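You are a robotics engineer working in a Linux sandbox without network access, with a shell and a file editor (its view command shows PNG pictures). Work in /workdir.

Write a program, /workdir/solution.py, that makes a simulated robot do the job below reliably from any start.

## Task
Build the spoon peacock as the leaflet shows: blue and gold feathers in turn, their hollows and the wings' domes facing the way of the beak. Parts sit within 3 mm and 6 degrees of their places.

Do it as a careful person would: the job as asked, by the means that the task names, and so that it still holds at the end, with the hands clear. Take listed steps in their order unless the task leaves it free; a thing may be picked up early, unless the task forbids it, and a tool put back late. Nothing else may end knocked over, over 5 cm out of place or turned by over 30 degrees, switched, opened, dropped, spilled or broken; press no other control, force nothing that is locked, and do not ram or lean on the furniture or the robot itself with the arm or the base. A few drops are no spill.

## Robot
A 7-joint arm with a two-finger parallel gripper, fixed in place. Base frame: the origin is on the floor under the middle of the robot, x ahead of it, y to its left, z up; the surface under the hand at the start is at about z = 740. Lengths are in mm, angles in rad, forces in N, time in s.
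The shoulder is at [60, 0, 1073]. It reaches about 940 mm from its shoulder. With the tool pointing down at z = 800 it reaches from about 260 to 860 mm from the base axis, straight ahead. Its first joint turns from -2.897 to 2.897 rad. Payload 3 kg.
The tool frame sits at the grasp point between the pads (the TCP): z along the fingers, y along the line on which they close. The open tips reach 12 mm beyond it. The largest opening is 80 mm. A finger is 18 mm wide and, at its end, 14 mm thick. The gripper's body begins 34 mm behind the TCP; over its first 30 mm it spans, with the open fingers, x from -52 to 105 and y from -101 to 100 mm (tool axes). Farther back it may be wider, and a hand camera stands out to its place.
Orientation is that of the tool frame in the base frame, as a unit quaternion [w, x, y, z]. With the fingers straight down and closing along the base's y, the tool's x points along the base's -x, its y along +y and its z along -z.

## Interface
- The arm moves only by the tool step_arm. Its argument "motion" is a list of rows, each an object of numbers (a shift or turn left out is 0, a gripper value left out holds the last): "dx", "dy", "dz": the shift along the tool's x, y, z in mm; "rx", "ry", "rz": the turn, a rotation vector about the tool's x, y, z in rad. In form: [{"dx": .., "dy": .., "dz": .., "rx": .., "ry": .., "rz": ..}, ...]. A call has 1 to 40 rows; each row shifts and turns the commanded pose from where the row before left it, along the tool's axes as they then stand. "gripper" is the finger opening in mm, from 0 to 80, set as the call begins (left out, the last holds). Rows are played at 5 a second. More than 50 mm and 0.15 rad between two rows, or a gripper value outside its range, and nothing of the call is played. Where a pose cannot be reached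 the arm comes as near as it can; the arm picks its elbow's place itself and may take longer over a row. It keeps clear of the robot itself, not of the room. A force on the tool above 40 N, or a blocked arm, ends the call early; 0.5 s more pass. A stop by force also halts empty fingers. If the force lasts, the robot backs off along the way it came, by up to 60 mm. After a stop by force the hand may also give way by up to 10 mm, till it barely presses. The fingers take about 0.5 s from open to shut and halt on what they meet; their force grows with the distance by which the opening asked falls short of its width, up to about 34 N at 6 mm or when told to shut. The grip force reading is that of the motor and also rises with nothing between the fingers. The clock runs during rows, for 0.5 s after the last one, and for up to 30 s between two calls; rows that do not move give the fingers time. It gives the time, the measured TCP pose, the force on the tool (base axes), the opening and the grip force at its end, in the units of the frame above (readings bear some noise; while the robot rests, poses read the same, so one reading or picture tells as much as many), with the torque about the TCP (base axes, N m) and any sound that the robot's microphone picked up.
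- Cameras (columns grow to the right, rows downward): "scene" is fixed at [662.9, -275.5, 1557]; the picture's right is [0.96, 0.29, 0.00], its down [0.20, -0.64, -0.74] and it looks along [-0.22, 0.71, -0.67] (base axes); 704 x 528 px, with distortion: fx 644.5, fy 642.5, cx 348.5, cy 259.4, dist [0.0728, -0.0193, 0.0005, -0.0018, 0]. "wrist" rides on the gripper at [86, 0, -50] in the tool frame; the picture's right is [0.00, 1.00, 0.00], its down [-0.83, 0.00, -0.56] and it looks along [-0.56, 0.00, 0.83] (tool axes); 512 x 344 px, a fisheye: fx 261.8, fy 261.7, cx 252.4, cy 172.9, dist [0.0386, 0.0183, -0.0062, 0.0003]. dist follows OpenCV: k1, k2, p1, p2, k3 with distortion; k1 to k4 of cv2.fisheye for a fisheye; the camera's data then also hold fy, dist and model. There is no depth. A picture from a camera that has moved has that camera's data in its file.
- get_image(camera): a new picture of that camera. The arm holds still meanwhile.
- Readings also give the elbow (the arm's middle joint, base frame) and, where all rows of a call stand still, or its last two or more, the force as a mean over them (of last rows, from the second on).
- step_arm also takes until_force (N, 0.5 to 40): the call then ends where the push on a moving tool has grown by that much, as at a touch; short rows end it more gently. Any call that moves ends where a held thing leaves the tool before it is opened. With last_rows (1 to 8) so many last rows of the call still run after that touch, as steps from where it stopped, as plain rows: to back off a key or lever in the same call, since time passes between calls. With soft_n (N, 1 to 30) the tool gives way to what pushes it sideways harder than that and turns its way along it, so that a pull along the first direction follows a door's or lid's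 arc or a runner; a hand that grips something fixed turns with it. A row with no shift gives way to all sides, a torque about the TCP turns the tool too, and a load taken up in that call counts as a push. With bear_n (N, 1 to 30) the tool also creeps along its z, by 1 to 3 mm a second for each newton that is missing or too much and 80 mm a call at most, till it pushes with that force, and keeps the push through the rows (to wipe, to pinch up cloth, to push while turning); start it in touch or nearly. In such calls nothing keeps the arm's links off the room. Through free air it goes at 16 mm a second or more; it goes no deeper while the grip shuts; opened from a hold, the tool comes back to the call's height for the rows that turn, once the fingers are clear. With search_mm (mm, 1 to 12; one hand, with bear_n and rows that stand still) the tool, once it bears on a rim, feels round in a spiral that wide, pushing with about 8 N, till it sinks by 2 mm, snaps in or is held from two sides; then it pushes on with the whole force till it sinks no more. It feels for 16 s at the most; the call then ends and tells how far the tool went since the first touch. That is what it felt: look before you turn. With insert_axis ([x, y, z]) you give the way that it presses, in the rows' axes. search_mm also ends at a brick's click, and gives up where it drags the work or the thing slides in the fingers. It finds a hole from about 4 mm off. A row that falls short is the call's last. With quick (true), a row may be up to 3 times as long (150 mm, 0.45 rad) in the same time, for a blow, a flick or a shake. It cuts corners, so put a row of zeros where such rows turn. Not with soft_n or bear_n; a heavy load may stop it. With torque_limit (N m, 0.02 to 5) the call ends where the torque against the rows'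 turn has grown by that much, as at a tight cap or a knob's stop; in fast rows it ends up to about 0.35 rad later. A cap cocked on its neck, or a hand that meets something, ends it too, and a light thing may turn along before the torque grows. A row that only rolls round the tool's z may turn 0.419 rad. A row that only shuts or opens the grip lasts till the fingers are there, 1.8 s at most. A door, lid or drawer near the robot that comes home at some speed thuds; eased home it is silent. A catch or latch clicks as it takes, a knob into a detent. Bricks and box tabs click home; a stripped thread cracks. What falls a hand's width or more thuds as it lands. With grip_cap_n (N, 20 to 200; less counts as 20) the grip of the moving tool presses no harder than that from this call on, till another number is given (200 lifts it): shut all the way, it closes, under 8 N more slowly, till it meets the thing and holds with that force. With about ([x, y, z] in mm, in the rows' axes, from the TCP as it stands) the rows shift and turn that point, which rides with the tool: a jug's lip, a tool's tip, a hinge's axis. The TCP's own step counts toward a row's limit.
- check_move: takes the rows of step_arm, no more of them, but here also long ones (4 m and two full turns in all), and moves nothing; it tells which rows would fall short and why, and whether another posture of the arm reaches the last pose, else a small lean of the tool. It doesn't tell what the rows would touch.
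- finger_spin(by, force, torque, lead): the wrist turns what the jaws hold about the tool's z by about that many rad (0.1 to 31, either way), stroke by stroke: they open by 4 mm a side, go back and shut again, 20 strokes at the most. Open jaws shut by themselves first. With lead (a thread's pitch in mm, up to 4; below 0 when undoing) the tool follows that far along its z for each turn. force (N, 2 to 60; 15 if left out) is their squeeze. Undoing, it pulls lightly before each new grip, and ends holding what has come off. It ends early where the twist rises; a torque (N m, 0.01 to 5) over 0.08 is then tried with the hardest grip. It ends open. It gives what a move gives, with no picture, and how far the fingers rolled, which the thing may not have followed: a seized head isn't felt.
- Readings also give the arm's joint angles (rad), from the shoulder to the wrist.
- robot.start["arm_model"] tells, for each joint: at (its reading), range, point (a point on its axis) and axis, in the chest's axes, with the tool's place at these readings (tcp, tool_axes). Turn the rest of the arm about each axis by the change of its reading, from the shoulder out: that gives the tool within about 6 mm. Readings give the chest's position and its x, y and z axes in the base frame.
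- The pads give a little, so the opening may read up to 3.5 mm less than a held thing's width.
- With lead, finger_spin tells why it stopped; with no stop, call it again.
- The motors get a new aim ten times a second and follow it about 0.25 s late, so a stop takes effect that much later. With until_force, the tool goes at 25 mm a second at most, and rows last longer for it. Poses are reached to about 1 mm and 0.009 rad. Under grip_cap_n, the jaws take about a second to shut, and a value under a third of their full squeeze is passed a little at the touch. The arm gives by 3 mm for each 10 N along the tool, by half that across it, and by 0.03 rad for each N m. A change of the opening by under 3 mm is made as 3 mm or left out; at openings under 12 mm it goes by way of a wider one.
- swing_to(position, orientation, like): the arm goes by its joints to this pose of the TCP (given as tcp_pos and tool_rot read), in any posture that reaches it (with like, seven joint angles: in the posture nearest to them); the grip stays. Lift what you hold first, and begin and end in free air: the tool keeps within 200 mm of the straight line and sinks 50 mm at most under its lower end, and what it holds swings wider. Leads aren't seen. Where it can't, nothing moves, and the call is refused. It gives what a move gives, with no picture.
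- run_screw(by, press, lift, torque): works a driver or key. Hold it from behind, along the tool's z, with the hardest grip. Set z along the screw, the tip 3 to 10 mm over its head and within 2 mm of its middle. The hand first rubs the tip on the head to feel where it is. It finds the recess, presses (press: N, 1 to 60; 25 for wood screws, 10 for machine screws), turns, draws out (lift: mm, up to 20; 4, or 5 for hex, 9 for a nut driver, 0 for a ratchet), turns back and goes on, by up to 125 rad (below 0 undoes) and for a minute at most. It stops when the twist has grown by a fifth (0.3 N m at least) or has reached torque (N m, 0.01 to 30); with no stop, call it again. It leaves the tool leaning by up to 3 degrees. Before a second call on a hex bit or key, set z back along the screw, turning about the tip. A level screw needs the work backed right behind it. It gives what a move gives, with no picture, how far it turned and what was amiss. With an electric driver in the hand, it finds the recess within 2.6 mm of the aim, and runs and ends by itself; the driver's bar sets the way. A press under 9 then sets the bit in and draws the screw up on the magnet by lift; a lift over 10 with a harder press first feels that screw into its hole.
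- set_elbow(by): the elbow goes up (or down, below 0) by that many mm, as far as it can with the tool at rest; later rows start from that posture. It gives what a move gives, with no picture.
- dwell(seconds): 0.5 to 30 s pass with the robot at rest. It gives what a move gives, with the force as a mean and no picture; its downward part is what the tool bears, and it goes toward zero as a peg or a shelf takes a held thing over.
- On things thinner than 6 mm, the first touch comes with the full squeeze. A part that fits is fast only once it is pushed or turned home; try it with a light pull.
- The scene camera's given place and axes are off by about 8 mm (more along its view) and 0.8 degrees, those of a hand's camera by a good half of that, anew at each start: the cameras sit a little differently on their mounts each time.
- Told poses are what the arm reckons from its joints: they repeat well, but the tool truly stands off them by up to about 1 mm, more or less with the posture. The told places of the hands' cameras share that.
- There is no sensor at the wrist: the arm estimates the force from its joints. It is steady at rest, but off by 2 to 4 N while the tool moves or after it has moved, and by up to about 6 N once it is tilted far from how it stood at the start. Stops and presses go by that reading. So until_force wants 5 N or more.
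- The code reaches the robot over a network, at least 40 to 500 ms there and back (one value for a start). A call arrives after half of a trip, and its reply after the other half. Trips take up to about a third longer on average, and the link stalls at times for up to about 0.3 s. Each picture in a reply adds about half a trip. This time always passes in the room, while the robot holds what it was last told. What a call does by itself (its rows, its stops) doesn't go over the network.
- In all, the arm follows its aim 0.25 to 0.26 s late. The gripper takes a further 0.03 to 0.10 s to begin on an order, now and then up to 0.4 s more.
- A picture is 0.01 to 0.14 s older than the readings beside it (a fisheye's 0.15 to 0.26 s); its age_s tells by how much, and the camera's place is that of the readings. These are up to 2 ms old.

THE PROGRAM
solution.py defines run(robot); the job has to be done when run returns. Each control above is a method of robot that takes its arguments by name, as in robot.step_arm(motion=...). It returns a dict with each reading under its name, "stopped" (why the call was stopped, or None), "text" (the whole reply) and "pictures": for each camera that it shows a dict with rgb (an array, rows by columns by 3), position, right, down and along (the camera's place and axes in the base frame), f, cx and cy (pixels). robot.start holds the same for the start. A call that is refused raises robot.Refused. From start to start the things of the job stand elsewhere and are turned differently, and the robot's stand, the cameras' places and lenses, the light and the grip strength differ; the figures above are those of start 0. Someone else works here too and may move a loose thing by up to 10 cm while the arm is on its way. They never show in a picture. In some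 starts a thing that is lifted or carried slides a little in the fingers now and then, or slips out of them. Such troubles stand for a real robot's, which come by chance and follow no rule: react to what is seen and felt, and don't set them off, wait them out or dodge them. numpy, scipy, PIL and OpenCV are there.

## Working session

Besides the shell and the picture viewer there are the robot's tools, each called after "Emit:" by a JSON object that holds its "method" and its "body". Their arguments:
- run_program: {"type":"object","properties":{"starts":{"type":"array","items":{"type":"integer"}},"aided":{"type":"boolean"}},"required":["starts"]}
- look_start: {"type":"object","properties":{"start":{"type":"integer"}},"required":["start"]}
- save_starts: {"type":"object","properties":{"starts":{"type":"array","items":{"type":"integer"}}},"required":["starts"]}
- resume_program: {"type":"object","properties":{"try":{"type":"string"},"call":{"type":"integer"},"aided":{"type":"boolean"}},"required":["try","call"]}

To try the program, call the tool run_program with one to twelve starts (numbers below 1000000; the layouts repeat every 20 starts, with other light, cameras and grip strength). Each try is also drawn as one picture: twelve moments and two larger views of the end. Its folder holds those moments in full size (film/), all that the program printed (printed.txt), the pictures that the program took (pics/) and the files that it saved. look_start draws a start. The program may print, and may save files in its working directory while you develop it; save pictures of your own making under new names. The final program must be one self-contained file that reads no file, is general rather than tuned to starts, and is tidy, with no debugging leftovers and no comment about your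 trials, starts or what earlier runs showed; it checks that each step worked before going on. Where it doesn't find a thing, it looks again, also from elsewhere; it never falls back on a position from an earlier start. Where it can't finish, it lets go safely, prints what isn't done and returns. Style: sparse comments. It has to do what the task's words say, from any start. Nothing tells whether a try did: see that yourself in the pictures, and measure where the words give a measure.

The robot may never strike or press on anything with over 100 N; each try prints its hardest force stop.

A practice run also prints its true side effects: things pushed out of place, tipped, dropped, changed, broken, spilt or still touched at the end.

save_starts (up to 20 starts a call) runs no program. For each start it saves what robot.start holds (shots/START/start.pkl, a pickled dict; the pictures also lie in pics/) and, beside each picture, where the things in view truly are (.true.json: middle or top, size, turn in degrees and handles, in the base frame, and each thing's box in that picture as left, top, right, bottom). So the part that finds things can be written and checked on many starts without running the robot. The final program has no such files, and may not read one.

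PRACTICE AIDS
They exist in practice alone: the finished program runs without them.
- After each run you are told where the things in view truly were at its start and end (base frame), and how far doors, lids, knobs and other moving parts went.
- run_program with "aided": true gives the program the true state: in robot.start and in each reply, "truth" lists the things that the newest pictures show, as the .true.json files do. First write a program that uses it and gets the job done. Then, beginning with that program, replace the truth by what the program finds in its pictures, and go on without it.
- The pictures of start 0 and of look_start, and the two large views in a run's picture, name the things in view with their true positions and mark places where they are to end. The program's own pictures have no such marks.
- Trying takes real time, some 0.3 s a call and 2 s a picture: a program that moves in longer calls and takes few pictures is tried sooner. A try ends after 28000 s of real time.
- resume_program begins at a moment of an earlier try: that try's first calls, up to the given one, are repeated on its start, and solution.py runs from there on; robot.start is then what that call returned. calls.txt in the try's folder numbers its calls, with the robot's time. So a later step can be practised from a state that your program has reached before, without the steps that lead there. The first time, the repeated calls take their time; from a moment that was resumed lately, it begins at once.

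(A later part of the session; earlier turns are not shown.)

Emit:
{"method": "run_program", "body": {"starts": [40,41,42,43,44,45,46,47,48,49,50,31], "aided": true}}

```text
start 40: the program ran to its end; ended at 86 s after 39 calls; force stops 0; side effects: none; picture: runs/021_start40/film.png
truly, at the start (base frame, mm): peacock plinth middle [395.0, 388.0, 780.0], turned -53.0 degrees; tail fan middle [695.0, 269.0, 803.0], turned -45.0 degrees; blue feather middle [201.0, 720.0, 812.0], turned -41.0 degrees; gold feather middle [167.0, 643.0, 812.0], turned -41.0 degrees; blue feather middle [239.0, 687.0, 812.0], turned -41.0 degrees; gold feather middle [205.0, 610.0, 812.0], turned -41.0 degrees; blue feather middle [276.0, 654.0, 812.0], turned -41.0 degrees; gold feather middle [243.0, 577.0, 812.0], turned -41.0 degrees; blue feather middle [314.0, 621.0, 812.0], turned -41.0 degrees; leg tube middle [631.0, 242.0, 777.0], turned -45.0 degrees; leg tube middle [666.0, 206.0, 777.0], turned -45.0 degrees; peacock body middle [604.0, 334.0, 795.0], turned -45.0 degrees; wing middle [507.0, 253.0, 785.0], turned -45.0 degrees; wing middle [546.0, 214.0, 785.0], turned -45.0 degrees; peacock neck middle [812.0, 304.0, 747.0], turned 104.0 degrees; crest middle [584.0, 181.0, 769.0], turned -45.0 degrees
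truly, at the end (base frame, mm): peacock plinth middle [395.0, 388.0, 780.0], turned -53.0 degrees; tail fan middle [695.0, 269.0, 803.0], turned -45.0 degrees; leg tube middle [631.0, 242.0, 777.0], turned -45.0 degrees; leg tube middle [666.0, 206.0, 777.0], turned -45.0 degrees; peacock body middle [604.0, 334.0, 795.0], turned -45.0 degrees; wing middle [507.0, 253.0, 785.0], turned -45.0 degrees; wing middle [546.0, 214.0, 785.0], turned -45.0 degrees; peacock neck middle [812.0, 304.0, 747.0], turned 104.0 degrees; crest middle [584.0, 181.0, 769.0], turned -45.0 degrees; parts block middle [614.0, 252.0, 765.0], turned -45.0 degrees; leaflet middle [535.0, 646.0, 873.0], turned -44.0 degrees
 self.find_neck(pictures)
    ~~~~~~~~~~~~~~^^^^^^^^^^
  File "solution.py", line 1368, in g
    say(name,*[getattr(v,'name','') for v in x]); r=f(*x,**k)
                                                    ~^^^^^^^^
  File "solution.py", line 1026, in find_neck
    raise Trouble("the neck was not found")
<run_path>.Trouble: the neck was not found

real 89 pictures 19

start 41: the program ran to its end; ended at 86 s after 49 calls; force stops 0; side effects: none; picture: runs/021_start41/film.png
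truly, at the start (base frame, mm): peacock plinth middle [571.0, -95.0, 780.0], turned 28.0 degrees; tail fan middle [598.0, -374.0, 803.0], turned -88.0 degrees; blue feather middle [498.0, 217.0, 812.0], turned -60.0 degrees; gold feather middle [441.0, 155.0, 812.0], turned -60.0 degrees; blue feather middle [523.0, 174.0, 812.0], turned -60.0 degrees; gold feather middle [466.0, 112.0, 812.0], turned -60.0 degrees; blue feather middle [548.0, 131.0, 812.0], turned -60.0 degrees; gold feather middle [492.0, 69.0, 812.0], turned -60.0 degrees; blue feather middle [573.0, 87.0, 812.0], turned -60.0 degrees; leg tube middle [533.0, -351.0, 777.0], turned -88.0 degrees; leg tube middle [534.0, -401.0, 777.0], turned -88.0 degrees; peacock body middle [575.0, -264.0, 795.0], turned -88.0 degrees; wing middle [449.0, -258.0, 785.0], turned -88.0 degrees; wing middle [451.0, -313.0, 785.0], turned -88.0 degrees; peacock neck middle [361.0, -124.0, 747.0], turned 123.0 degrees; crest middle [457.0, -363.0, 769.0], turned -88.0 degrees
truly, at the end (base frame, mm): peacock plinth middle [570.0, -94.0, 780.0], turned -89.0 degrees; tail fan middle [598.0, -374.0, 803.0], turned -88.0 degrees; blue feather middle [498.0, 217.0, 812.0], turned -60.0 degrees; gold feather middle [441.0, 155.0, 812.0], turned -60.0 degrees; blue feather middle [523.0, 174.0, 812.0], turned -60.0 degrees; gold feather middle [466.0, 112.0, 812.0], turned -60.0 degrees; blue feather middle [548.0, 131.0, 812.0], turned -60.0 degrees; gold feather middle [492.0, 69.0, 812.0], turned -60.0 degrees; blue feather middle [573.0, 87.0, 812.0], turned -60.0 degrees; leg tube middle [533.0, -351.0, 777.0], turned -88.0 degrees; leg tube middle [534.0, -401.0, 777.0], turned -88.0 degrees; peacock body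 middle [575.0, -264.0, 795.0], turned -88.0 degrees; wing middle [449.0, -258.0, 785.0], turned -88.0 degrees; wing middle [451.0, -313.0, 785.0], turned -88.0 degrees; peacock neck middle [361.0, -124.0, 747.0], turned 123.0 degrees; crest middle [457.0, -363.0, 769.0], turned -88.0 degrees
dle, 185, ((-40, 0), (40, 10)))
  File "solution.py", line 958, in look_at
    self.arm.travel(pose)
    ~~~~~~~~~~~~~~~^^^^^^
  File "solution.py", line 475, in travel
    for stretch in self.route(goal):
                   ~~~~~~~~~~^^^^^^
  File "solution.py", line 470, in route
    raise Trouble("no clear way")
<run_path>.Trouble: no clear way

real 92 pictures 19

start 42: the program ran to its end; ended at 416 s after 230 calls; force stops 0; side effects: peacock feather is still touched; picture: runs/021_start42/film.png
truly, at the start (base frame, mm): peacock plinth middle [586.0, 64.0, 780.0], turned -98.0 degrees; tail fan middle [568.0, -289.0, 803.0], turned -104.0 degrees; blue feather middle [661.0, 331.0, 812.0], turned -105.0 degrees; gold feather middle [577.0, 327.0, 812.0], turned -105.0 degrees; blue feather middle [648.0, 283.0, 812.0], turned -105.0 degrees; gold feather middle [564.0, 279.0, 812.0], turned -105.0 degrees; blue feather middle [636.0, 235.0, 812.0], turned -105.0 degrees; gold feather middle [552.0, 231.0, 812.0], turned -105.0 degrees; blue feather middle [623.0, 186.0, 812.0], turned -105.0 degrees; leg tube middle [511.0, -248.0, 777.0], turned -104.0 degrees; leg tube middle [499.0, -297.0, 777.0], turned -104.0 degrees; peacock body middle [576.0, -177.0, 795.0], turned -104.0 degrees; wing middle [457.0, -136.0, 785.0], turned -104.0 degrees; wing middle [443.0, -190.0, 785.0], turned -104.0 degrees; peacock neck middle [353.0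, 14.0, 747.0], turned -83.0 degrees; crest middle [435.0, -239.0, 769.0], turned -104.0 degrees
truly, at the end (base frame, mm): peacock plinth middle [587.0, 64.0, 780.0], turned -98.0 degrees; tail fan middle [624.0, 59.0, 821.0], turned -98.0 degrees; blue feather middle [661.0, 331.0, 812.0], turned -105.0 degrees; gold feather middle [635.0, 120.0, 889.0], turned -99.0 degrees; blue feather middle [648.0, 283.0, 812.0], turned -105.0 degrees; gold feather middle [626.0, 58.0, 910.0], turned -98.0 degrees; blue feather middle [633.0, 235.0, 835.0], turned -104.0 degrees; gold feather middle [617.0, -4.0, 888.0], turned -98.0 degrees; blue feather middle [614.0, -26.0, 865.0], turned -98.0 degrees; leg tube middle [510.0, -248.0, 777.0], turned -105.0 degrees; leg tube middle [498.0, -296.0, 777.0], turned -105.0 degrees; peacock body middle [575.0, -177.0, 795.0], turned -105.0 degrees; wing middle [457.0, -136.0, 785.0], turned -105.0 degrees; wing middle [443.0, -189.0, 785.0], turned -105.0 degrees; peacock neck middle [353.0, 14.0, 747.0], turned -83.0 degrees; crest middle [435.0, -239.0, 769.0], turned -105.0 degrees
                               ~^^^^^^^^
  File "solution.py", line 1234, in inspect
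    arm.travel(pose)
    ~~~~~~~~~~^^^^^^
  File "solution.py", line 475, in travel
    for stretch in self.route(goal):
                   ~~~~~~~~~~^^^^^^
  File "solution.py", line 470, in route
    raise Trouble("no clear way")
<run_path>.Trouble: no clear way

real 413 pictures 82

start 43: the program ran to its end; ended at 144 s after 69 calls; force stops 0; side effects: none; picture: runs/021_start43/film.png
truly, at the start (base frame, mm): peacock plinth middle [539.0, 323.0, 780.0], turned 156.0 degrees; tail fan middle [776.0, 90.0, 803.0], turned -48.0 degrees; blue feather middle [416.0, 631.0, 812.0], turned -72.0 degrees; gold feather middle [348.0, 582.0, 812.0], turned -72.0 degrees; blue feather middle [431.0, 583.0, 812.0], turned -72.0 degrees; gold feather middle [363.0, 535.0, 812.0], turned -72.0 degrees; blue feather middle [447.0, 535.0, 812.0], turned -72.0 degrees; gold feather middle [378.0, 487.0, 812.0], turned -72.0 degrees; blue feather middle [462.0, 488.0, 812.0], turned -72.0 degrees; leg tube middle [711.0, 64.0, 777.0], turned -48.0 degrees; leg tube middle [744.0, 27.0, 777.0], turned -48.0 degrees; peacock body middle [687.0, 158.0, 795.0], turned -48.0 degrees; wing middle [587.0, 81.0, 785.0], turned -48.0 degrees; wing middle [624.0, 40.0, 785.0], turned -48.0 degrees; peacock neck middle [699.0, 308.0, 747.0], turned 174.0 degrees; crest middle [662.0, 6.0, 769.0], turned -48.0 degrees
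truly, at the end (base frame, mm): peacock plinth middle [538.0, 323.0, 780.0], turned -67.0 degrees; tail fan middle [776.0, 90.0, 803.0], turned -48.0 degrees; blue feather middle [416.0, 631.0, 812.0], turned -72.0 degrees; gold feather middle [348.0, 582.0, 812.0], turned -72.0 degrees; blue feather middle [431.0, 583.0, 812.0], turned -72.0 degrees; gold feather middle [363.0, 535.0, 812.0], turned -72.0 degrees; blue feather middle [447.0, 535.0, 812.0], turned -72.0 degrees; gold feather middle [378.0, 487.0, 812.0], turned -72.0 degrees; blue feather middle [462.0, 488.0, 812.0], turned -72.0 degrees; leg tube middle [711.0, 64.0, 777.0], turned -48.0 degrees; leg tube middle [744.0, 27.0, 777.0], turned -48.0 degrees; peacock body middle [687.0, 158.0, 795.0], turned -48.0 degrees; wing middle [587.0, 81.0, 785.0], turned -48.0 degrees; wing middle [624.0, 40.0, 785.0], turned -48.0 degrees; peacock neck middle [499.0, 582.0, 747.0], turned -96.0 degrees; crest middle [662.0, 6.0, 769.0], turned -48.0 degrees
             ~^^^^^^^^
  File "solution.py", line 1214, in study
    score = self.refit(pictures, thing, 1, {thing: (spread, pivot)})
  File "solution.py", line 1356, in refit2
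    r=refit(P,t,*x,**k)
  File "solution.py", line 1013, in refit
    raise Moved(f"the {stack[0].name} is not where it was")
<run_path>.Moved: the neck is not where it was

real 155 pictures 25

start 44: the program ran to its end; ended at 96 s after 48 calls; force stops 0; side effects: none; picture: runs/021_start44/film.png
truly, at the start (base frame, mm): peacock plinth middle [421.0, 546.0, 780.0], turned 17.0 degrees; tail fan middle [678.0, 270.0, 803.0], turned -51.0 degrees; blue feather middle [158.0, 559.0, 812.0], turned -32.0 degrees; gold feather middle [137.0, 478.0, 812.0], turned -32.0 degrees; blue feather middle [201.0, 533.0, 812.0], turned -32.0 degrees; gold feather middle [180.0, 452.0, 812.0], turned -32.0 degrees; blue feather middle [243.0, 507.0, 812.0], turned -32.0 degrees; gold feather middle [223.0, 426.0, 812.0], turned -32.0 degrees; blue feather middle [286.0, 481.0, 812.0], turned -32.0 degrees; leg tube middle [612.0, 248.0, 777.0], turned -51.0 degrees; leg tube middle [643.0, 209.0, 777.0], turned -51.0 degrees; peacock body middle [593.0, 342.0, 795.0], turned -51.0 degrees; wing middle [489.0, 271.0, 785.0], turned -51.0 degrees; wing middle [524.0, 228.0, 785.0], turned -51.0 degrees; peacock neck middle [336.0, 366.0, 747.0], turned -173.0 degrees; crest middle [559.0, 193.0, 769.0], turned -51.0 degrees
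truly, at the end (base frame, mm): peacock plinth middle [419.0, 546.0, 780.0], turned -11.0 degrees; tail fan middle [678.0, 270.0, 803.0], turned -51.0 degrees; blue feather middle [158.0, 559.0, 812.0], turned -32.0 degrees; gold feather middle [137.0, 478.0, 812.0], turned -32.0 degrees; blue feather middle [201.0, 533.0, 812.0], turned -32.0 degrees; gold feather middle [180.0, 452.0, 812.0], turned -32.0 degrees; blue feather middle [243.0, 507.0, 812.0], turned -32.0 degrees; gold feather middle [223.0, 426.0, 812.0], turned -32.0 degrees; blue feather middle [286.0, 481.0, 812.0], turned -32.0 degrees; leg tube middle [612.0, 248.0, 777.0], turned -51.0 degrees; leg tube middle [643.0, 209.0, 777.0], turned -51.0 degrees; peacock body middle [593.0, 342.0, 795.0], turned -51.0 degrees; wing middle [489.0, 271.0, 785.0], turned -51.0 degrees; wing middle [524.0, 228.0, 785.0], turned -51.0 degrees; peacock neck middle [336.0, 366.0, 747.0], turned -173.0 degrees; crest middle [559.0, 193.0, 769.0], turned -51.0 degrees
dle, 185, ((-40, 0), (40, 10)))
  File "solution.py", line 958, in look_at
    self.arm.travel(pose)
    ~~~~~~~~~~~~~~~^^^^^^
  File "solution.py", line 475, in travel
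    for stretch in self.route(goal):
                   ~~~~~~~~~~^^^^^^
  File "solution.py", line 470, in route
    raise Trouble("no clear way")
<run_path>.Trouble: no clear way

real 98 pictures 19

start 45: the program ran to its end; ended at 312 s after 218 calls; force stops 0; side effects: peacock feather is still touched; picture: runs/021_start45/film.png
truly, at the start (base frame, mm): peacock plinth middle [583.0, -132.0, 780.0], turned 140.0 degrees; tail fan middle [587.0, -429.0, 803.0], turned -69.0 degrees; blue feather middle [517.0, 216.0, 812.0], turned -65.0 degrees; gold feather middle [455.0, 160.0, 812.0], turned -65.0 degrees; blue feather middle [538.0, 171.0, 812.0], turned -65.0 degrees; gold feather middle [476.0, 115.0, 812.0], turned -65.0 degrees; blue feather middle [559.0, 126.0, 812.0], turned -65.0 degrees; gold feather middle [497.0, 69.0, 812.0], turned -65.0 degrees; blue feather middle [580.0, 80.0, 812.0], turned -65.0 degrees; leg tube middle [518.0, -429.0, 777.0], turned -69.0 degrees; leg tube middle [535.0, -475.0, 777.0], turned -69.0 degrees; peacock body middle [529.0, -333.0, 795.0], turned -69.0 degrees; wing middle [409.0, -368.0, 785.0], turned -69.0 degrees; wing middle [428.0, -420.0, 785.0], turned -69.0 degrees; peacock neck middle [410.0, -222.0, 747.0], turned -60.0 degrees; crest middle [450.0, -465.0, 769.0], turned -69.0 degrees
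truly, at the end (base frame, mm): peacock plinth middle [583.0, -131.0, 780.0], turned -110.0 degrees; tail fan middle [619.0, -144.0, 821.0], turned -110.0 degrees; blue feather middle [516.0, 216.0, 812.0], turned -65.0 degrees; gold feather middle [454.0, 160.0, 812.0], turned -65.0 degrees; blue feather middle [537.0, 171.0, 812.0], turned -65.0 degrees; gold feather middle [625.0, -142.0, 937.0], turned -110.0 degrees; blue feather middle [558.0, 125.0, 812.0], turned -65.0 degrees; gold feather middle [601.0, -204.0, 889.0], turned -111.0 degrees; blue feather middle [579.0, 80.0, 812.0], turned -65.0 degrees; leg tube middle [517.0, -428.0, 777.0], turned -69.0 degrees; leg tube middle [535.0, -475.0, 777.0], turned -69.0 degrees; peacock body middle [529.0, -333.0, 795.0], turned -69.0 degrees; wing middle [409.0, -368.0, 785.0], turned -69.0 degrees; wing middle [428.0, -420.0, 785.0], turned -69.0 degrees; peacock neck middle [410.0, -222.0, 747.0], turned -60.0 degrees; crest middle [451.0, -465.0, 769.0], turned -69.0 degrees
y", line 1321, in build
    self.move(part, *self.plan(part))
    ~~~~~~~~~^^^^^^^^^^^^^^^^^^^^^^^^
  File "solution.py", line 1404, in move2
    try: move(part,grip,place)
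         ~~~~^^^^^^^^^^^^^^^^^
  File "solution.py", line 1297, in move
    raise Trouble(f"the {part.name} does not go in")
<run_path>.Trouble: the gold feather does not go in

real 348 pictures 78

start 46: the program ran to its end; ended at 69 s after 31 calls; force stops 0; side effects: none; picture: runs/021_start46/film.png
truly, at the start (base frame, mm): peacock plinth middle [507.0, 480.0, 780.0], turned 86.0 degrees; tail fan middle [728.0, 308.0, 803.0], turned -22.0 degrees; blue feather middle [195.0, 538.0, 812.0], turned -39.0 degrees; gold feather middle [164.0, 460.0, 812.0], turned -39.0 degrees; blue feather middle [234.0, 506.0, 812.0], turned -39.0 degrees; gold feather middle [203.0, 428.0, 812.0], turned -39.0 degrees; blue feather middle [273.0, 475.0, 812.0], turned -39.0 degrees; gold feather middle [242.0, 397.0, 812.0], turned -39.0 degrees; blue feather middle [312.0, 443.0, 812.0], turned -39.0 degrees; leg tube middle [680.0, 257.0, 777.0], turned -22.0 degrees; leg tube middle [727.0, 239.0, 777.0], turned -22.0 degrees; peacock body middle [618.0, 330.0, 795.0], turned -22.0 degrees; wing middle [562.0, 218.0, 785.0], turned -22.0 degrees; wing middle [614.0, 197.0, 785.0], turned -22.0 degrees; peacock neck middle [388.0, 144.0, 747.0], turned 47.0 degrees; crest middle [662.0, 183.0, 769.0], turned -22.0 degrees
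truly, at the end (base frame, mm): peacock plinth middle [507.0, 480.0, 780.0], turned 86.0 degrees; tail fan middle [728.0, 308.0, 803.0], turned -22.0 degrees; blue feather middle [195.0, 538.0, 812.0], turned -39.0 degrees; gold feather middle [164.0, 460.0, 812.0], turned -39.0 degrees; blue feather middle [234.0, 506.0, 812.0], turned -39.0 degrees; gold feather middle [203.0, 428.0, 812.0], turned -39.0 degrees; blue feather middle [273.0, 475.0, 812.0], turned -39.0 degrees; gold feather middle [242.0, 397.0, 812.0], turned -39.0 degrees; blue feather middle [312.0, 443.0, 812.0], turned -39.0 degrees; leg tube middle [680.0, 257.0, 777.0], turned -22.0 degrees; leg tube middle [727.0, 239.0, 777.0], turned -22.0 degrees; peacock body middle [618.0, 330.0, 795.0], turned -22.0 degrees; wing middle [562.0, 218.0, 785.0], turned -22.0 degrees; wing middle [614.0, 197.0, 785.0], turned -22.0 degrees; peacock neck middle [388.0, 144.0, 747.0], turned 47.0 degrees; crest middle [662.0, 183.0, 769.0], turned -22.0 degrees
 self.find_neck(pictures)
    ~~~~~~~~~~~~~~^^^^^^^^^^
  File "solution.py", line 1368, in g
    say(name,*[getattr(v,'name','') for v in x]); r=f(*x,**k)
                                                    ~^^^^^^^^
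  File "solution.py", line 1026, in find_neck
    raise Trouble("the neck was not found")
<run_path>.Trouble: the neck was not found

real 70 pictures 15

start 47: the program ran to its end; ended at 342 s after 210 calls; force stops 0; side effects: peacock feather is still touched; picture: runs/021_start47/film.png
truly, at the start (base frame, mm): peacock plinth middle [604.0, 356.0, 780.0], turned -69.0 degrees; tail fan middle [885.0, 270.0, 803.0], turned -28.0 degrees; blue feather middle [380.0, 667.0, 812.0], turned -36.0 degrees; gold feather middle [353.0, 588.0, 812.0], turned -36.0 degrees; blue feather middle [420.0, 638.0, 812.0], turned -36.0 degrees; gold feather middle [394.0, 559.0, 812.0], turned -36.0 degrees; blue feather middle [461.0, 609.0, 812.0], turned -36.0 degrees; gold feather middle [434.0, 529.0, 812.0], turned -36.0 degrees; blue feather middle [501.0, 580.0, 812.0], turned -36.0 degrees; leg tube middle [833.0, 225.0, 777.0], turned -28.0 degrees; leg tube middle [877.0, 201.0, 777.0], turned -28.0 degrees; peacock body middle [779.0, 304.0, 795.0], turned -28.0 degrees; wing middle [711.0, 198.0, 785.0], turned -28.0 degrees; wing middle [760.0, 172.0, 785.0], turned -28.0 degrees; peacock neck middle [594.0, 186.0, 747.0], turned -129.0 degrees; crest middle [806.0, 153.0, 769.0], turned -28.0 degrees
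truly, at the end (base frame, mm): peacock plinth middle [600.0, 321.0, 780.0], turned -75.0 degrees; tail fan middle [638.0, 330.0, 821.0], turned -75.0 degrees; gold feather middle [609.0, 408.0, 893.0], turned -69.0 degrees; gold feather middle [644.0, 326.0, 910.0], turned -75.0 degrees; gold feather middle [657.0, 269.0, 887.0], turned -75.0 degrees; blue feather middle [501.0, 580.0, 812.0], turned -36.0 degrees; leg tube middle [832.0, 224.0, 777.0], turned -28.0 degrees; leg tube middle [876.0, 201.0, 777.0], turned -28.0 degrees; peacock body middle [778.0, 304.0, 795.0], turned -28.0 degrees; wing middle [711.0, 198.0, 785.0], turned -28.0 degrees; wing middle [759.0, 172.0, 785.0], turned -28.0 degrees; peacock neck middle [594.0, 186.0, 747.0], turned -129.0 degrees; crest middle [806.0, 153.0, 769.0], turned -28.0 degrees; leaflet middle [727.0, 684.0, 873.0], turned -47.0 degrees; feather block middle [414.0, 586.0, 750.0], turned -36.0 degrees; parts block middle [812.0, 229.0, 765.0], turned -28.0 degrees
ile "solution.py", line 1259, in push
    self.refit([self.eye.look()], place.owner)
    ~~~~~~~~~~^^^^^^^^^^^^^^^^^^^^^^^^^^^^^^^^
  File "solution.py", line 1356, in refit2
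    r=refit(P,t,*x,**k)
  File "solution.py", line 1013, in refit
    raise Moved(f"the {stack[0].name} is not where it was")
<run_path>.Moved: the plinth is not where it was

real 359 pictures 75

start 48: the program ran to its end; ended at 404 s after 207 calls; force stops 0; side effects: peacock feather is still touched; picture: runs/021_start48/film.png
truly, at the start (base frame, mm): peacock plinth middle [598.0, 406.0, 780.0], turned -108.0 degrees; tail fan middle [810.0, 235.0, 803.0], turned -53.0 degrees; blue feather middle [397.0, 607.0, 812.0], turned -73.0 degrees; gold feather middle [327.0, 560.0, 812.0], turned -73.0 degrees; blue feather middle [411.0, 559.0, 812.0], turned -73.0 degrees; gold feather middle [342.0, 512.0, 812.0], turned -73.0 degrees; blue feather middle [426.0, 512.0, 812.0], turned -73.0 degrees; gold feather middle [357.0, 464.0, 812.0], turned -73.0 degrees; blue feather middle [440.0, 464.0, 812.0], turned -73.0 degrees; leg tube middle [743.0, 215.0, 777.0], turned -53.0 degrees; leg tube middle [773.0, 176.0, 777.0], turned -53.0 degrees; peacock body middle [728.0, 310.0, 795.0], turned -53.0 degrees; wing middle [622.0, 243.0, 785.0], turned -53.0 degrees; wing middle [655.0, 199.0, 785.0], turned -53.0 degrees; peacock neck middle [533.0, 100.0, 747.0], turned -72.0 degrees; crest middle [689.0, 162.0, 769.0], turned -53.0 degrees
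truly, at the end (base frame, mm): peacock plinth middle [600.0, 406.0, 780.0], turned -48.0 degrees; tail fan middle [628.0, 432.0, 821.0], turned -48.0 degrees; blue feather middle [397.0, 607.0, 812.0], turned -73.0 degrees; gold feather middle [588.0, 480.0, 889.0], turned -48.0 degrees; blue feather middle [411.0, 559.0, 812.0], turned -73.0 degrees; gold feather middle [631.0, 434.0, 910.0], turned -48.0 degrees; blue feather middle [426.0, 512.0, 812.0], turned -73.0 degrees; gold feather middle [672.0, 387.0, 888.0], turned -48.0 degrees; blue feather middle [612.0, 589.0, 945.0], turned -135.0 degrees; leg tube middle [743.0, 215.0, 777.0], turned -53.0 degrees; leg tube middle [773.0, 175.0, 777.0], turned -53.0 degrees; peacock body middle [728.0, 310.0, 795.0], turned -53.0 degrees; wing middle [622.0, 243.0, 785.0], turned -53.0 degrees; wing middle [655.0, 199.0, 785.0], turned -53.0 degrees; peacock neck middle [533.0, 100.0, 747.0], turned -72.0 degrees; crest middle [689.0, 162.0, 769.0], turned -53.0 degrees
      ~^^^^^^^^
  File "solution.py", line 1264, in insert
    move(over(place.depth + gap))
    ~~~~^^^^^^^^^^^^^^^^^^^^^^^^^
  File "solution.py", line 475, in travel
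    for stretch in self.route(goal):
                   ~~~~~~~~~~^^^^^^
  File "solution.py", line 470, in route
    raise Trouble("no clear way")
<run_path>.Trouble: no clear way

real 398 pictures 75

start 49: the program ran to its end; ended at 117 s after 58 calls; force stops 0; side effects: none; picture: runs/021_start49/film.png
truly, at the start (base frame, mm): peacock plinth middle [625.0, 107.0, 780.0], turned -109.0 degrees; tail fan middle [562.0, -430.0, 803.0], turned -98.0 degrees; blue feather middle [402.0, 163.0, 812.0], turned -53.0 degrees; gold feather middle [353.0, 95.0, 812.0], turned -53.0 degrees; blue feather middle [432.0, 123.0, 812.0], turned -53.0 degrees; gold feather middle [383.0, 55.0, 812.0], turned -53.0 degrees; blue feather middle [462.0, 83.0, 812.0], turned -53.0 degrees; gold feather middle [413.0, 15.0, 812.0], turned -53.0 degrees; blue feather middle [492.0, 43.0, 812.0], turned -53.0 degrees; leg tube middle [501.0, -396.0, 777.0], turned -98.0 degrees; leg tube middle [494.0, -446.0, 777.0], turned -98.0 degrees; peacock body middle [557.0, -318.0, 795.0], turned -98.0 degrees; wing middle [434.0, -291.0, 785.0], turned -98.0 degrees; wing middle [426.0, -346.0, 785.0], turned -98.0 degrees; peacock neck middle [339.0, -436.0, 747.0], turned -145.0 degrees; crest middle [424.0, -396.0, 769.0], turned -98.0 degrees
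truly, at the end (base frame, mm): peacock plinth middle [625.0, 107.0, 780.0], turned -109.0 degrees; tail fan middle [561.0, -430.0, 803.0], turned -98.0 degrees; blue feather middle [402.0, 163.0, 812.0], turned -53.0 degrees; gold feather middle [353.0, 95.0, 812.0], turned -53.0 degrees; blue feather middle [432.0, 123.0, 812.0], turned -53.0 degrees; gold feather middle [383.0, 55.0, 812.0], turned -53.0 degrees; blue feather middle [462.0, 83.0, 812.0], turned -53.0 degrees; gold feather middle [413.0, 15.0, 812.0], turned -53.0 degrees; blue feather middle [492.0, 43.0, 812.0], turned -53.0 degrees; leg tube middle [500.0, -396.0, 777.0], turned -98.0 degrees; leg tube middle [494.0, -446.0, 777.0], turned -98.0 degrees; peacock body middle [557.0, -318.0, 795.0], turned -98.0 degrees; wing middle [434.0, -291.0, 785.0], turned -98.0 degrees; wing middle [426.0, -346.0, 785.0], turned -98.0 degrees; peacock neck middle [339.0, -436.0, 747.0], turned -145.0 degrees; crest middle [425.0, -396.0, 769.0], turned -98.0 degrees
                    ~^^^^^^^^
  File "solution.py", line 1234, in inspect
    arm.travel(pose)
    ~~~~~~~~~~^^^^^^
  File "solution.py", line 483, in travel
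    if not self.play(poses):
           ~~~~~~~~~^^^^^^^
  File "solution.py", line 388, in play
    raise Slipped(f"the {self.held.name} slipped out")
<run_path>.Slipped: the fan slipped out

real 123 pictures 25

start 50: the program ran to its end; ended at 53 s after 31 calls; force stops 0; side effects: none; picture: runs/021_start50/film.png
truly, at the start (base frame, mm): peacock plinth middle [307.0, 387.0, 780.0], turned -109.0 degrees; tail fan middle [538.0, 209.0, 803.0], turned -46.0 degrees; blue feather middle [217.0, 711.0, 812.0], turned -52.0 degrees; gold feather middle [170.0, 642.0, 812.0], turned -52.0 degrees; blue feather middle [248.0, 672.0, 812.0], turned -52.0 degrees; gold feather middle [201.0, 603.0, 812.0], turned -52.0 degrees; blue feather middle [279.0, 633.0, 812.0], turned -52.0 degrees; gold feather middle [232.0, 563.0, 812.0], turned -52.0 degrees; blue feather middle [310.0, 593.0, 812.0], turned -52.0 degrees; leg tube middle [474.0, 181.0, 777.0], turned -46.0 degrees; leg tube middle [509.0, 145.0, 777.0], turned -46.0 degrees; peacock body middle [447.0, 273.0, 795.0], turned -46.0 degrees; wing middle [350.0, 193.0, 785.0], turned -46.0 degrees; wing middle [389.0, 153.0, 785.0], turned -46.0 degrees; peacock neck middle [716.0, 202.0, 747.0], turned 154.0 degrees; crest middle [427.0, 121.0, 769.0], turned -46.0 degrees
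truly, at the end (base frame, mm): peacock plinth middle [307.0, 387.0, 780.0], turned -109.0 degrees; tail fan middle [538.0, 209.0, 803.0], turned -46.0 degrees; blue feather middle [217.0, 711.0, 812.0], turned -52.0 degrees; gold feather middle [170.0, 642.0, 812.0], turned -52.0 degrees; blue feather middle [248.0, 672.0, 812.0], turned -52.0 degrees; gold feather middle [201.0, 603.0, 812.0], turned -52.0 degrees; blue feather middle [279.0, 633.0, 812.0], turned -52.0 degrees; gold feather middle [232.0, 563.0, 812.0], turned -52.0 degrees; blue feather middle [310.0, 593.0, 812.0], turned -52.0 degrees; leg tube middle [474.0, 181.0, 777.0], turned -46.0 degrees; leg tube middle [509.0, 145.0, 777.0], turned -46.0 degrees; peacock body middle [447.0, 273.0, 795.0], turned -46.0 degrees; wing middle [350.0, 193.0, 785.0], turned -46.0 degrees; wing middle [389.0, 153.0, 785.0], turned -46.0 degrees; peacock neck middle [716.0, 202.0, 747.0], turned 154.0 degrees; crest middle [427.0, 121.0, 769.0], turned -46.0 degrees
)), 170, ((0, -30), (45, -10)))
  File "solution.py", line 958, in look_at
    self.arm.travel(pose)
    ~~~~~~~~~~~~~~~^^^^^^
  File "solution.py", line 475, in travel
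    for stretch in self.route(goal):
                   ~~~~~~~~~~^^^^^^
  File "solution.py", line 470, in route
    raise Trouble("no clear way")
<run_path>.Trouble: no clear way

real 66 pictures 15

start 31: the program ran to its end; ended at 894 s after 621 calls; force stops 0; side effects: peacock crest is still touched; picture: runs/021_start31/film.png
truly, at the start (base frame, mm): peacock plinth middle [484.0, 347.0, 780.0], turned -139.0 degrees; tail fan middle [635.0, 140.0, 803.0], turned -45.0 degrees; blue feather middle [337.0, 624.0, 812.0], turned -67.0 degrees; gold feather middle [273.0, 570.0, 812.0], turned -67.0 degrees; blue feather middle [356.0, 578.0, 812.0], turned -67.0 degrees; gold feather middle [293.0, 524.0, 812.0], turned -67.0 degrees; blue feather middle [376.0, 532.0, 812.0], turned -67.0 degrees; gold feather middle [312.0, 478.0, 812.0], turned -67.0 degrees; blue feather middle [396.0, 486.0, 812.0], turned -67.0 degrees; leg tube middle [571.0, 112.0, 777.0], turned -45.0 degrees; leg tube middle [606.0, 76.0, 777.0], turned -45.0 degrees; peacock body middle [543.0, 204.0, 795.0], turned -45.0 degrees; wing middle [447.0, 123.0, 785.0], turned -45.0 degrees; wing middle [486.0, 84.0, 785.0], turned -45.0 degrees; peacock neck middle [682.0, 23.0, 747.0], turned 177.0 degrees; crest middle [524.0, 51.0, 769.0], turned -45.0 degrees
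truly, at the end (base frame, mm): peacock plinth middle [481.0, 349.0, 780.0], turned -64.0 degrees; tail fan middle [515.0, 365.0, 821.0], turned -63.0 degrees; blue feather middle [479.0, 441.0, 867.0], turned -64.0 degrees; gold feather middle [489.0, 421.0, 890.0], turned -64.0 degrees; blue feather middle [502.0, 396.0, 905.0], turned -63.0 degrees; gold feather middle [520.0, 365.0, 910.0], turned -63.0 degrees; blue feather middle [533.0, 333.0, 903.0], turned -63.0 degrees; gold feather middle [546.0, 309.0, 887.0], turned -63.0 degrees; blue feather middle [554.0, 289.0, 864.0], turned -62.0 degrees; peacock body middle [466.0, 341.0, 837.0], turned -64.0 degrees; wing middle [451.0, 387.0, 880.0], turned -64.0 degrees; wing middle [493.0, 302.0, 880.0], turned -63.0 degrees; peacock neck middle [434.0, 325.0, 905.0], turned -64.0 degrees; crest middle [524.0, 52.0, 769.0], turned -46.0 degrees; parts block middle [553.0, 122.0, 765.0], turned -45.0 degrees
 r=f(*x,**k)
                                                    ~^^^^^^^^
  File "solution.py", line 1150, in take
    arm.seize(thing, grip.width)
    ~~~~~~~~~^^^^^^^^^^^^^^^^^^^
  File "solution.py", line 407, in seize
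    raise Trouble(f"the fingers did not close on the {thing.name}")
<run_path>.Trouble: the fingers did not close on the crest

real 910 pictures 202
```

```bash
cd /workdir; grep -c SLIP runs/021*/log.txt | tr '\n' ' '; grep -H '   !' runs/021*/log.txt | cut -c1-200; echo; sed -n '/plan fan/,/Traceback/p' runs/021_start49/log.txt | cut -c1-230; grep -h 'vs grip' runs/021_start42/log.txt runs/021_start45/log.txt runs/021_start47/log.txt runs/021_start48/log.txt| sed 's/truth.*off/off/'
```

```text
runs/021_start31/log.txt:0 runs/021_start40/log.txt:0 runs/021_start41/log.txt:0 runs/021_start42/log.txt:0 runs/021_start43/log.txt:0 runs/021_start44/log.txt:0 runs/021_start45/log.txt:0 runs/021_start46/log.txt:0 runs/021_start47/log.txt:0 runs/021_start48/log.txt:0 runs/021_start49/log.txt:1 runs/021_start50/log.txt:0 runs/021_start41/log.txt:  77.4 c46    ! None ['out of reach, approached as far as the arm can: row 16 (row 16: joint 7 at its end (1 is at the shoulder); short by 1.0 mm and 0.052 rad)'] F [-0.2, 0.0
runs/021_start44/log.txt:  90.1 c45    ! None ['out of reach, approached as far as the arm can: row 6 (row 6: joint 7 at its end (1 is at the shoulder); short by 2.0 mm and 0.14 rad)'] F [1.0, 1.0, -8
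runs/021_start49/log.txt:  98.5 c50    ! stopped in row 4: the held thing left the tool; the commanded pose is now the measured one [] F [-0.3, -0.5, 0.9] open 0.0

  82.9 c39 plan fan
  82.9 c39    grip 0 to plinth [ 0. 38. 68.  0.  0.  0.]
  82.9 c39 take fan 
  89.2 c42    fit [19] block 0.85 [-0.1 -0.4  0.   0.   0.  -0.1] fan 0.66 [-0.1  0.1  0.2  0.1 -0.   0. ]
  91.2 c44    fit [19, 20] block 0.85 [ 0. -0.  0.  0.  0. -0.] fan 0.65 [-0.1  0.1  0.2  0.1 -0.  -0. ]
  94.4 c46    creep [ 0.3  1.  -0.4] [0.2 0.1 0. ]
  95.8 c47    open 7.7 err [ 0.2  0.   0.2  0.  -0.2 -0. ] q [-0.7  0.7 -0.1  1.8  0.   0.7 -2.2] F [0.4 2.8 3.4]
  98.5 c49    fit [21] block 0.82 [-0.2 -0.2  0.1 -0.   0.   0. ]
  98.5 c49 inspect fan
  98.5 c50    ! stopped in row 4: the held thing left the tool; the commanded pose is now the measured one [] F [-0.3, -0.5, 0.9] open 0.0
 100.2 c50 SLIP fan at [ 564.8 -425.8  924.6] 2 0
 116.6 c58    lies [{'name': 'tail fan', 'centre': [561.0, -430.0, 803.0], 'size': [97.0, 15.0, 82.0], 'yaw': -98.0, 'tilt': 0, 'foot_top_z': [762.0, 844.0]}]
 116.6 c58 Traceback (most recent call last):
 112.7 c55    off [-0.  -0.6  0.4] tilt 31 vs 30.6 open 7.6 vs grip [ 0.   0.2  0.   0.  -0.1  0. ]
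 174.6 c92    off [ 0.5 -0.4  1.1] tilt 15 vs 15.4 open 6.3 vs grip [-0.5  0.1 -0.   0.3  0.3 -0.1]
 232.7 c126    off [-0.1  0.6  0.5] tilt 15 vs 15.5 open 6.3 vs grip [-0.7  0.1 -0.2  0.3  0.3 -0.1]
 296.3 c163    off [ 0.3 -0.   1.1] tilt 16 vs 16.0 open 6.3 vs grip [ 0.2  0.1  0.7  0.3 -0.3 -0. ]
 364.5 c203    off [0.6 0.4 1. ] tilt 16 vs 15.6 open 6.3 vs grip [-0.7  0.1 -0.1  0.2  0.   0.4]
 121.1 c68    off [ 0.   1.1 -1. ] tilt 31 vs 30.7 open 7.6 vs grip [ 0.5  0.4 -0.7  0.1 -0.3  0. ]
 146.6 c88    off [ 0.5  1.1 -1.5] tilt 31 vs 30.7 open 7.6 vs grip [ 0.5  0.5 -0.7  0.1 -0.3 -0. ]
 197.1 c124    off [-1.  -0.9 -0. ] tilt 31 vs 30.8 open 6.1 vs grip [-0.3  0.5 -0.5  0.1 -0.2  0.3]
 247.6 c157    off [-3.9  1.2 -7. ] tilt 15 vs 16.6 open 5.0 vs grip [ 4.3 -0.3  5.2 -2.3 -0.5 -0. ]
 271.7 c180    off [-3.2  2.  -6.7] tilt 14 vs 16.4 open 5.0 vs grip [ 4.5 -0.3  5.4 -3.1 -0.4  0.1]
 292.8 c200    off [-4.5  1.5 -6.9] tilt 14 vs 16.0 open 5.0 vs grip [ 4.8 -0.3  5.3 -3.2  0.3  0.2]
 131.2 c70    off [1.3 0.2 0.3] tilt 60 vs 60.4 open 7.5 vs grip [-0.4  0.3 -0.6  0.1 -0.2  0. ]
 191.1 c108    off [0.9 0.1 0.1] tilt 31 vs 30.6 open 6.3 vs grip [-0.3  0.3  0.3  0.3 -0.2 -0.6]
 241.6 c140    off [ 0.4 -0.3 -0.7] tilt 31 vs 30.5 open 6.3 vs grip [ 0.2  0.3  0.1  0.3  0.  -0.7]
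 295.2 c176    off [-1.2  0.3 -6.8] tilt 30 vs 30.5 open 5.7 vs grip [ 0.8 -0.2  0.3 -1.  -0.1 -0.1]
 323.4 c196    off [ 1.9  0.1 -6.5] tilt 27 vs 30.5 open 5.7 vs grip [ 1.  -0.7  0.3 -2.6  0.2 -0.2]
 147.4 c68    off [-0.2  0.8  0.7] tilt 30 vs 30.1 open 7.6 vs grip [-0.3  0.3 -0.1  0.1  0.   0.1]
 215.5 c107    off [0.2 0.5 0.5] tilt 30 vs 30.4 open 6.3 vs grip [ 0.4  0.1 -0.3  0.1  0.1  0.2]
 277.1 c141    off [ 0.3 -0.2  0.2] tilt 30 vs 30.0 open 6.3 vs grip [0.6 0.2 0.2 0.1 0.1 0.1]
 337.0 c173    off [-0.2  0.5 -0.2] tilt 15 vs 15.3 open 6.3 vs grip [-0.7  0.1 -0.7  0.1 -0.   0.1]
 403.6 c207    off [ 0.4 -0.1  0.9] tilt 31 vs 30.4 open 6.3 vs grip [-0.1  0.2 -0.3  0.1 -0.1  0.5]
```

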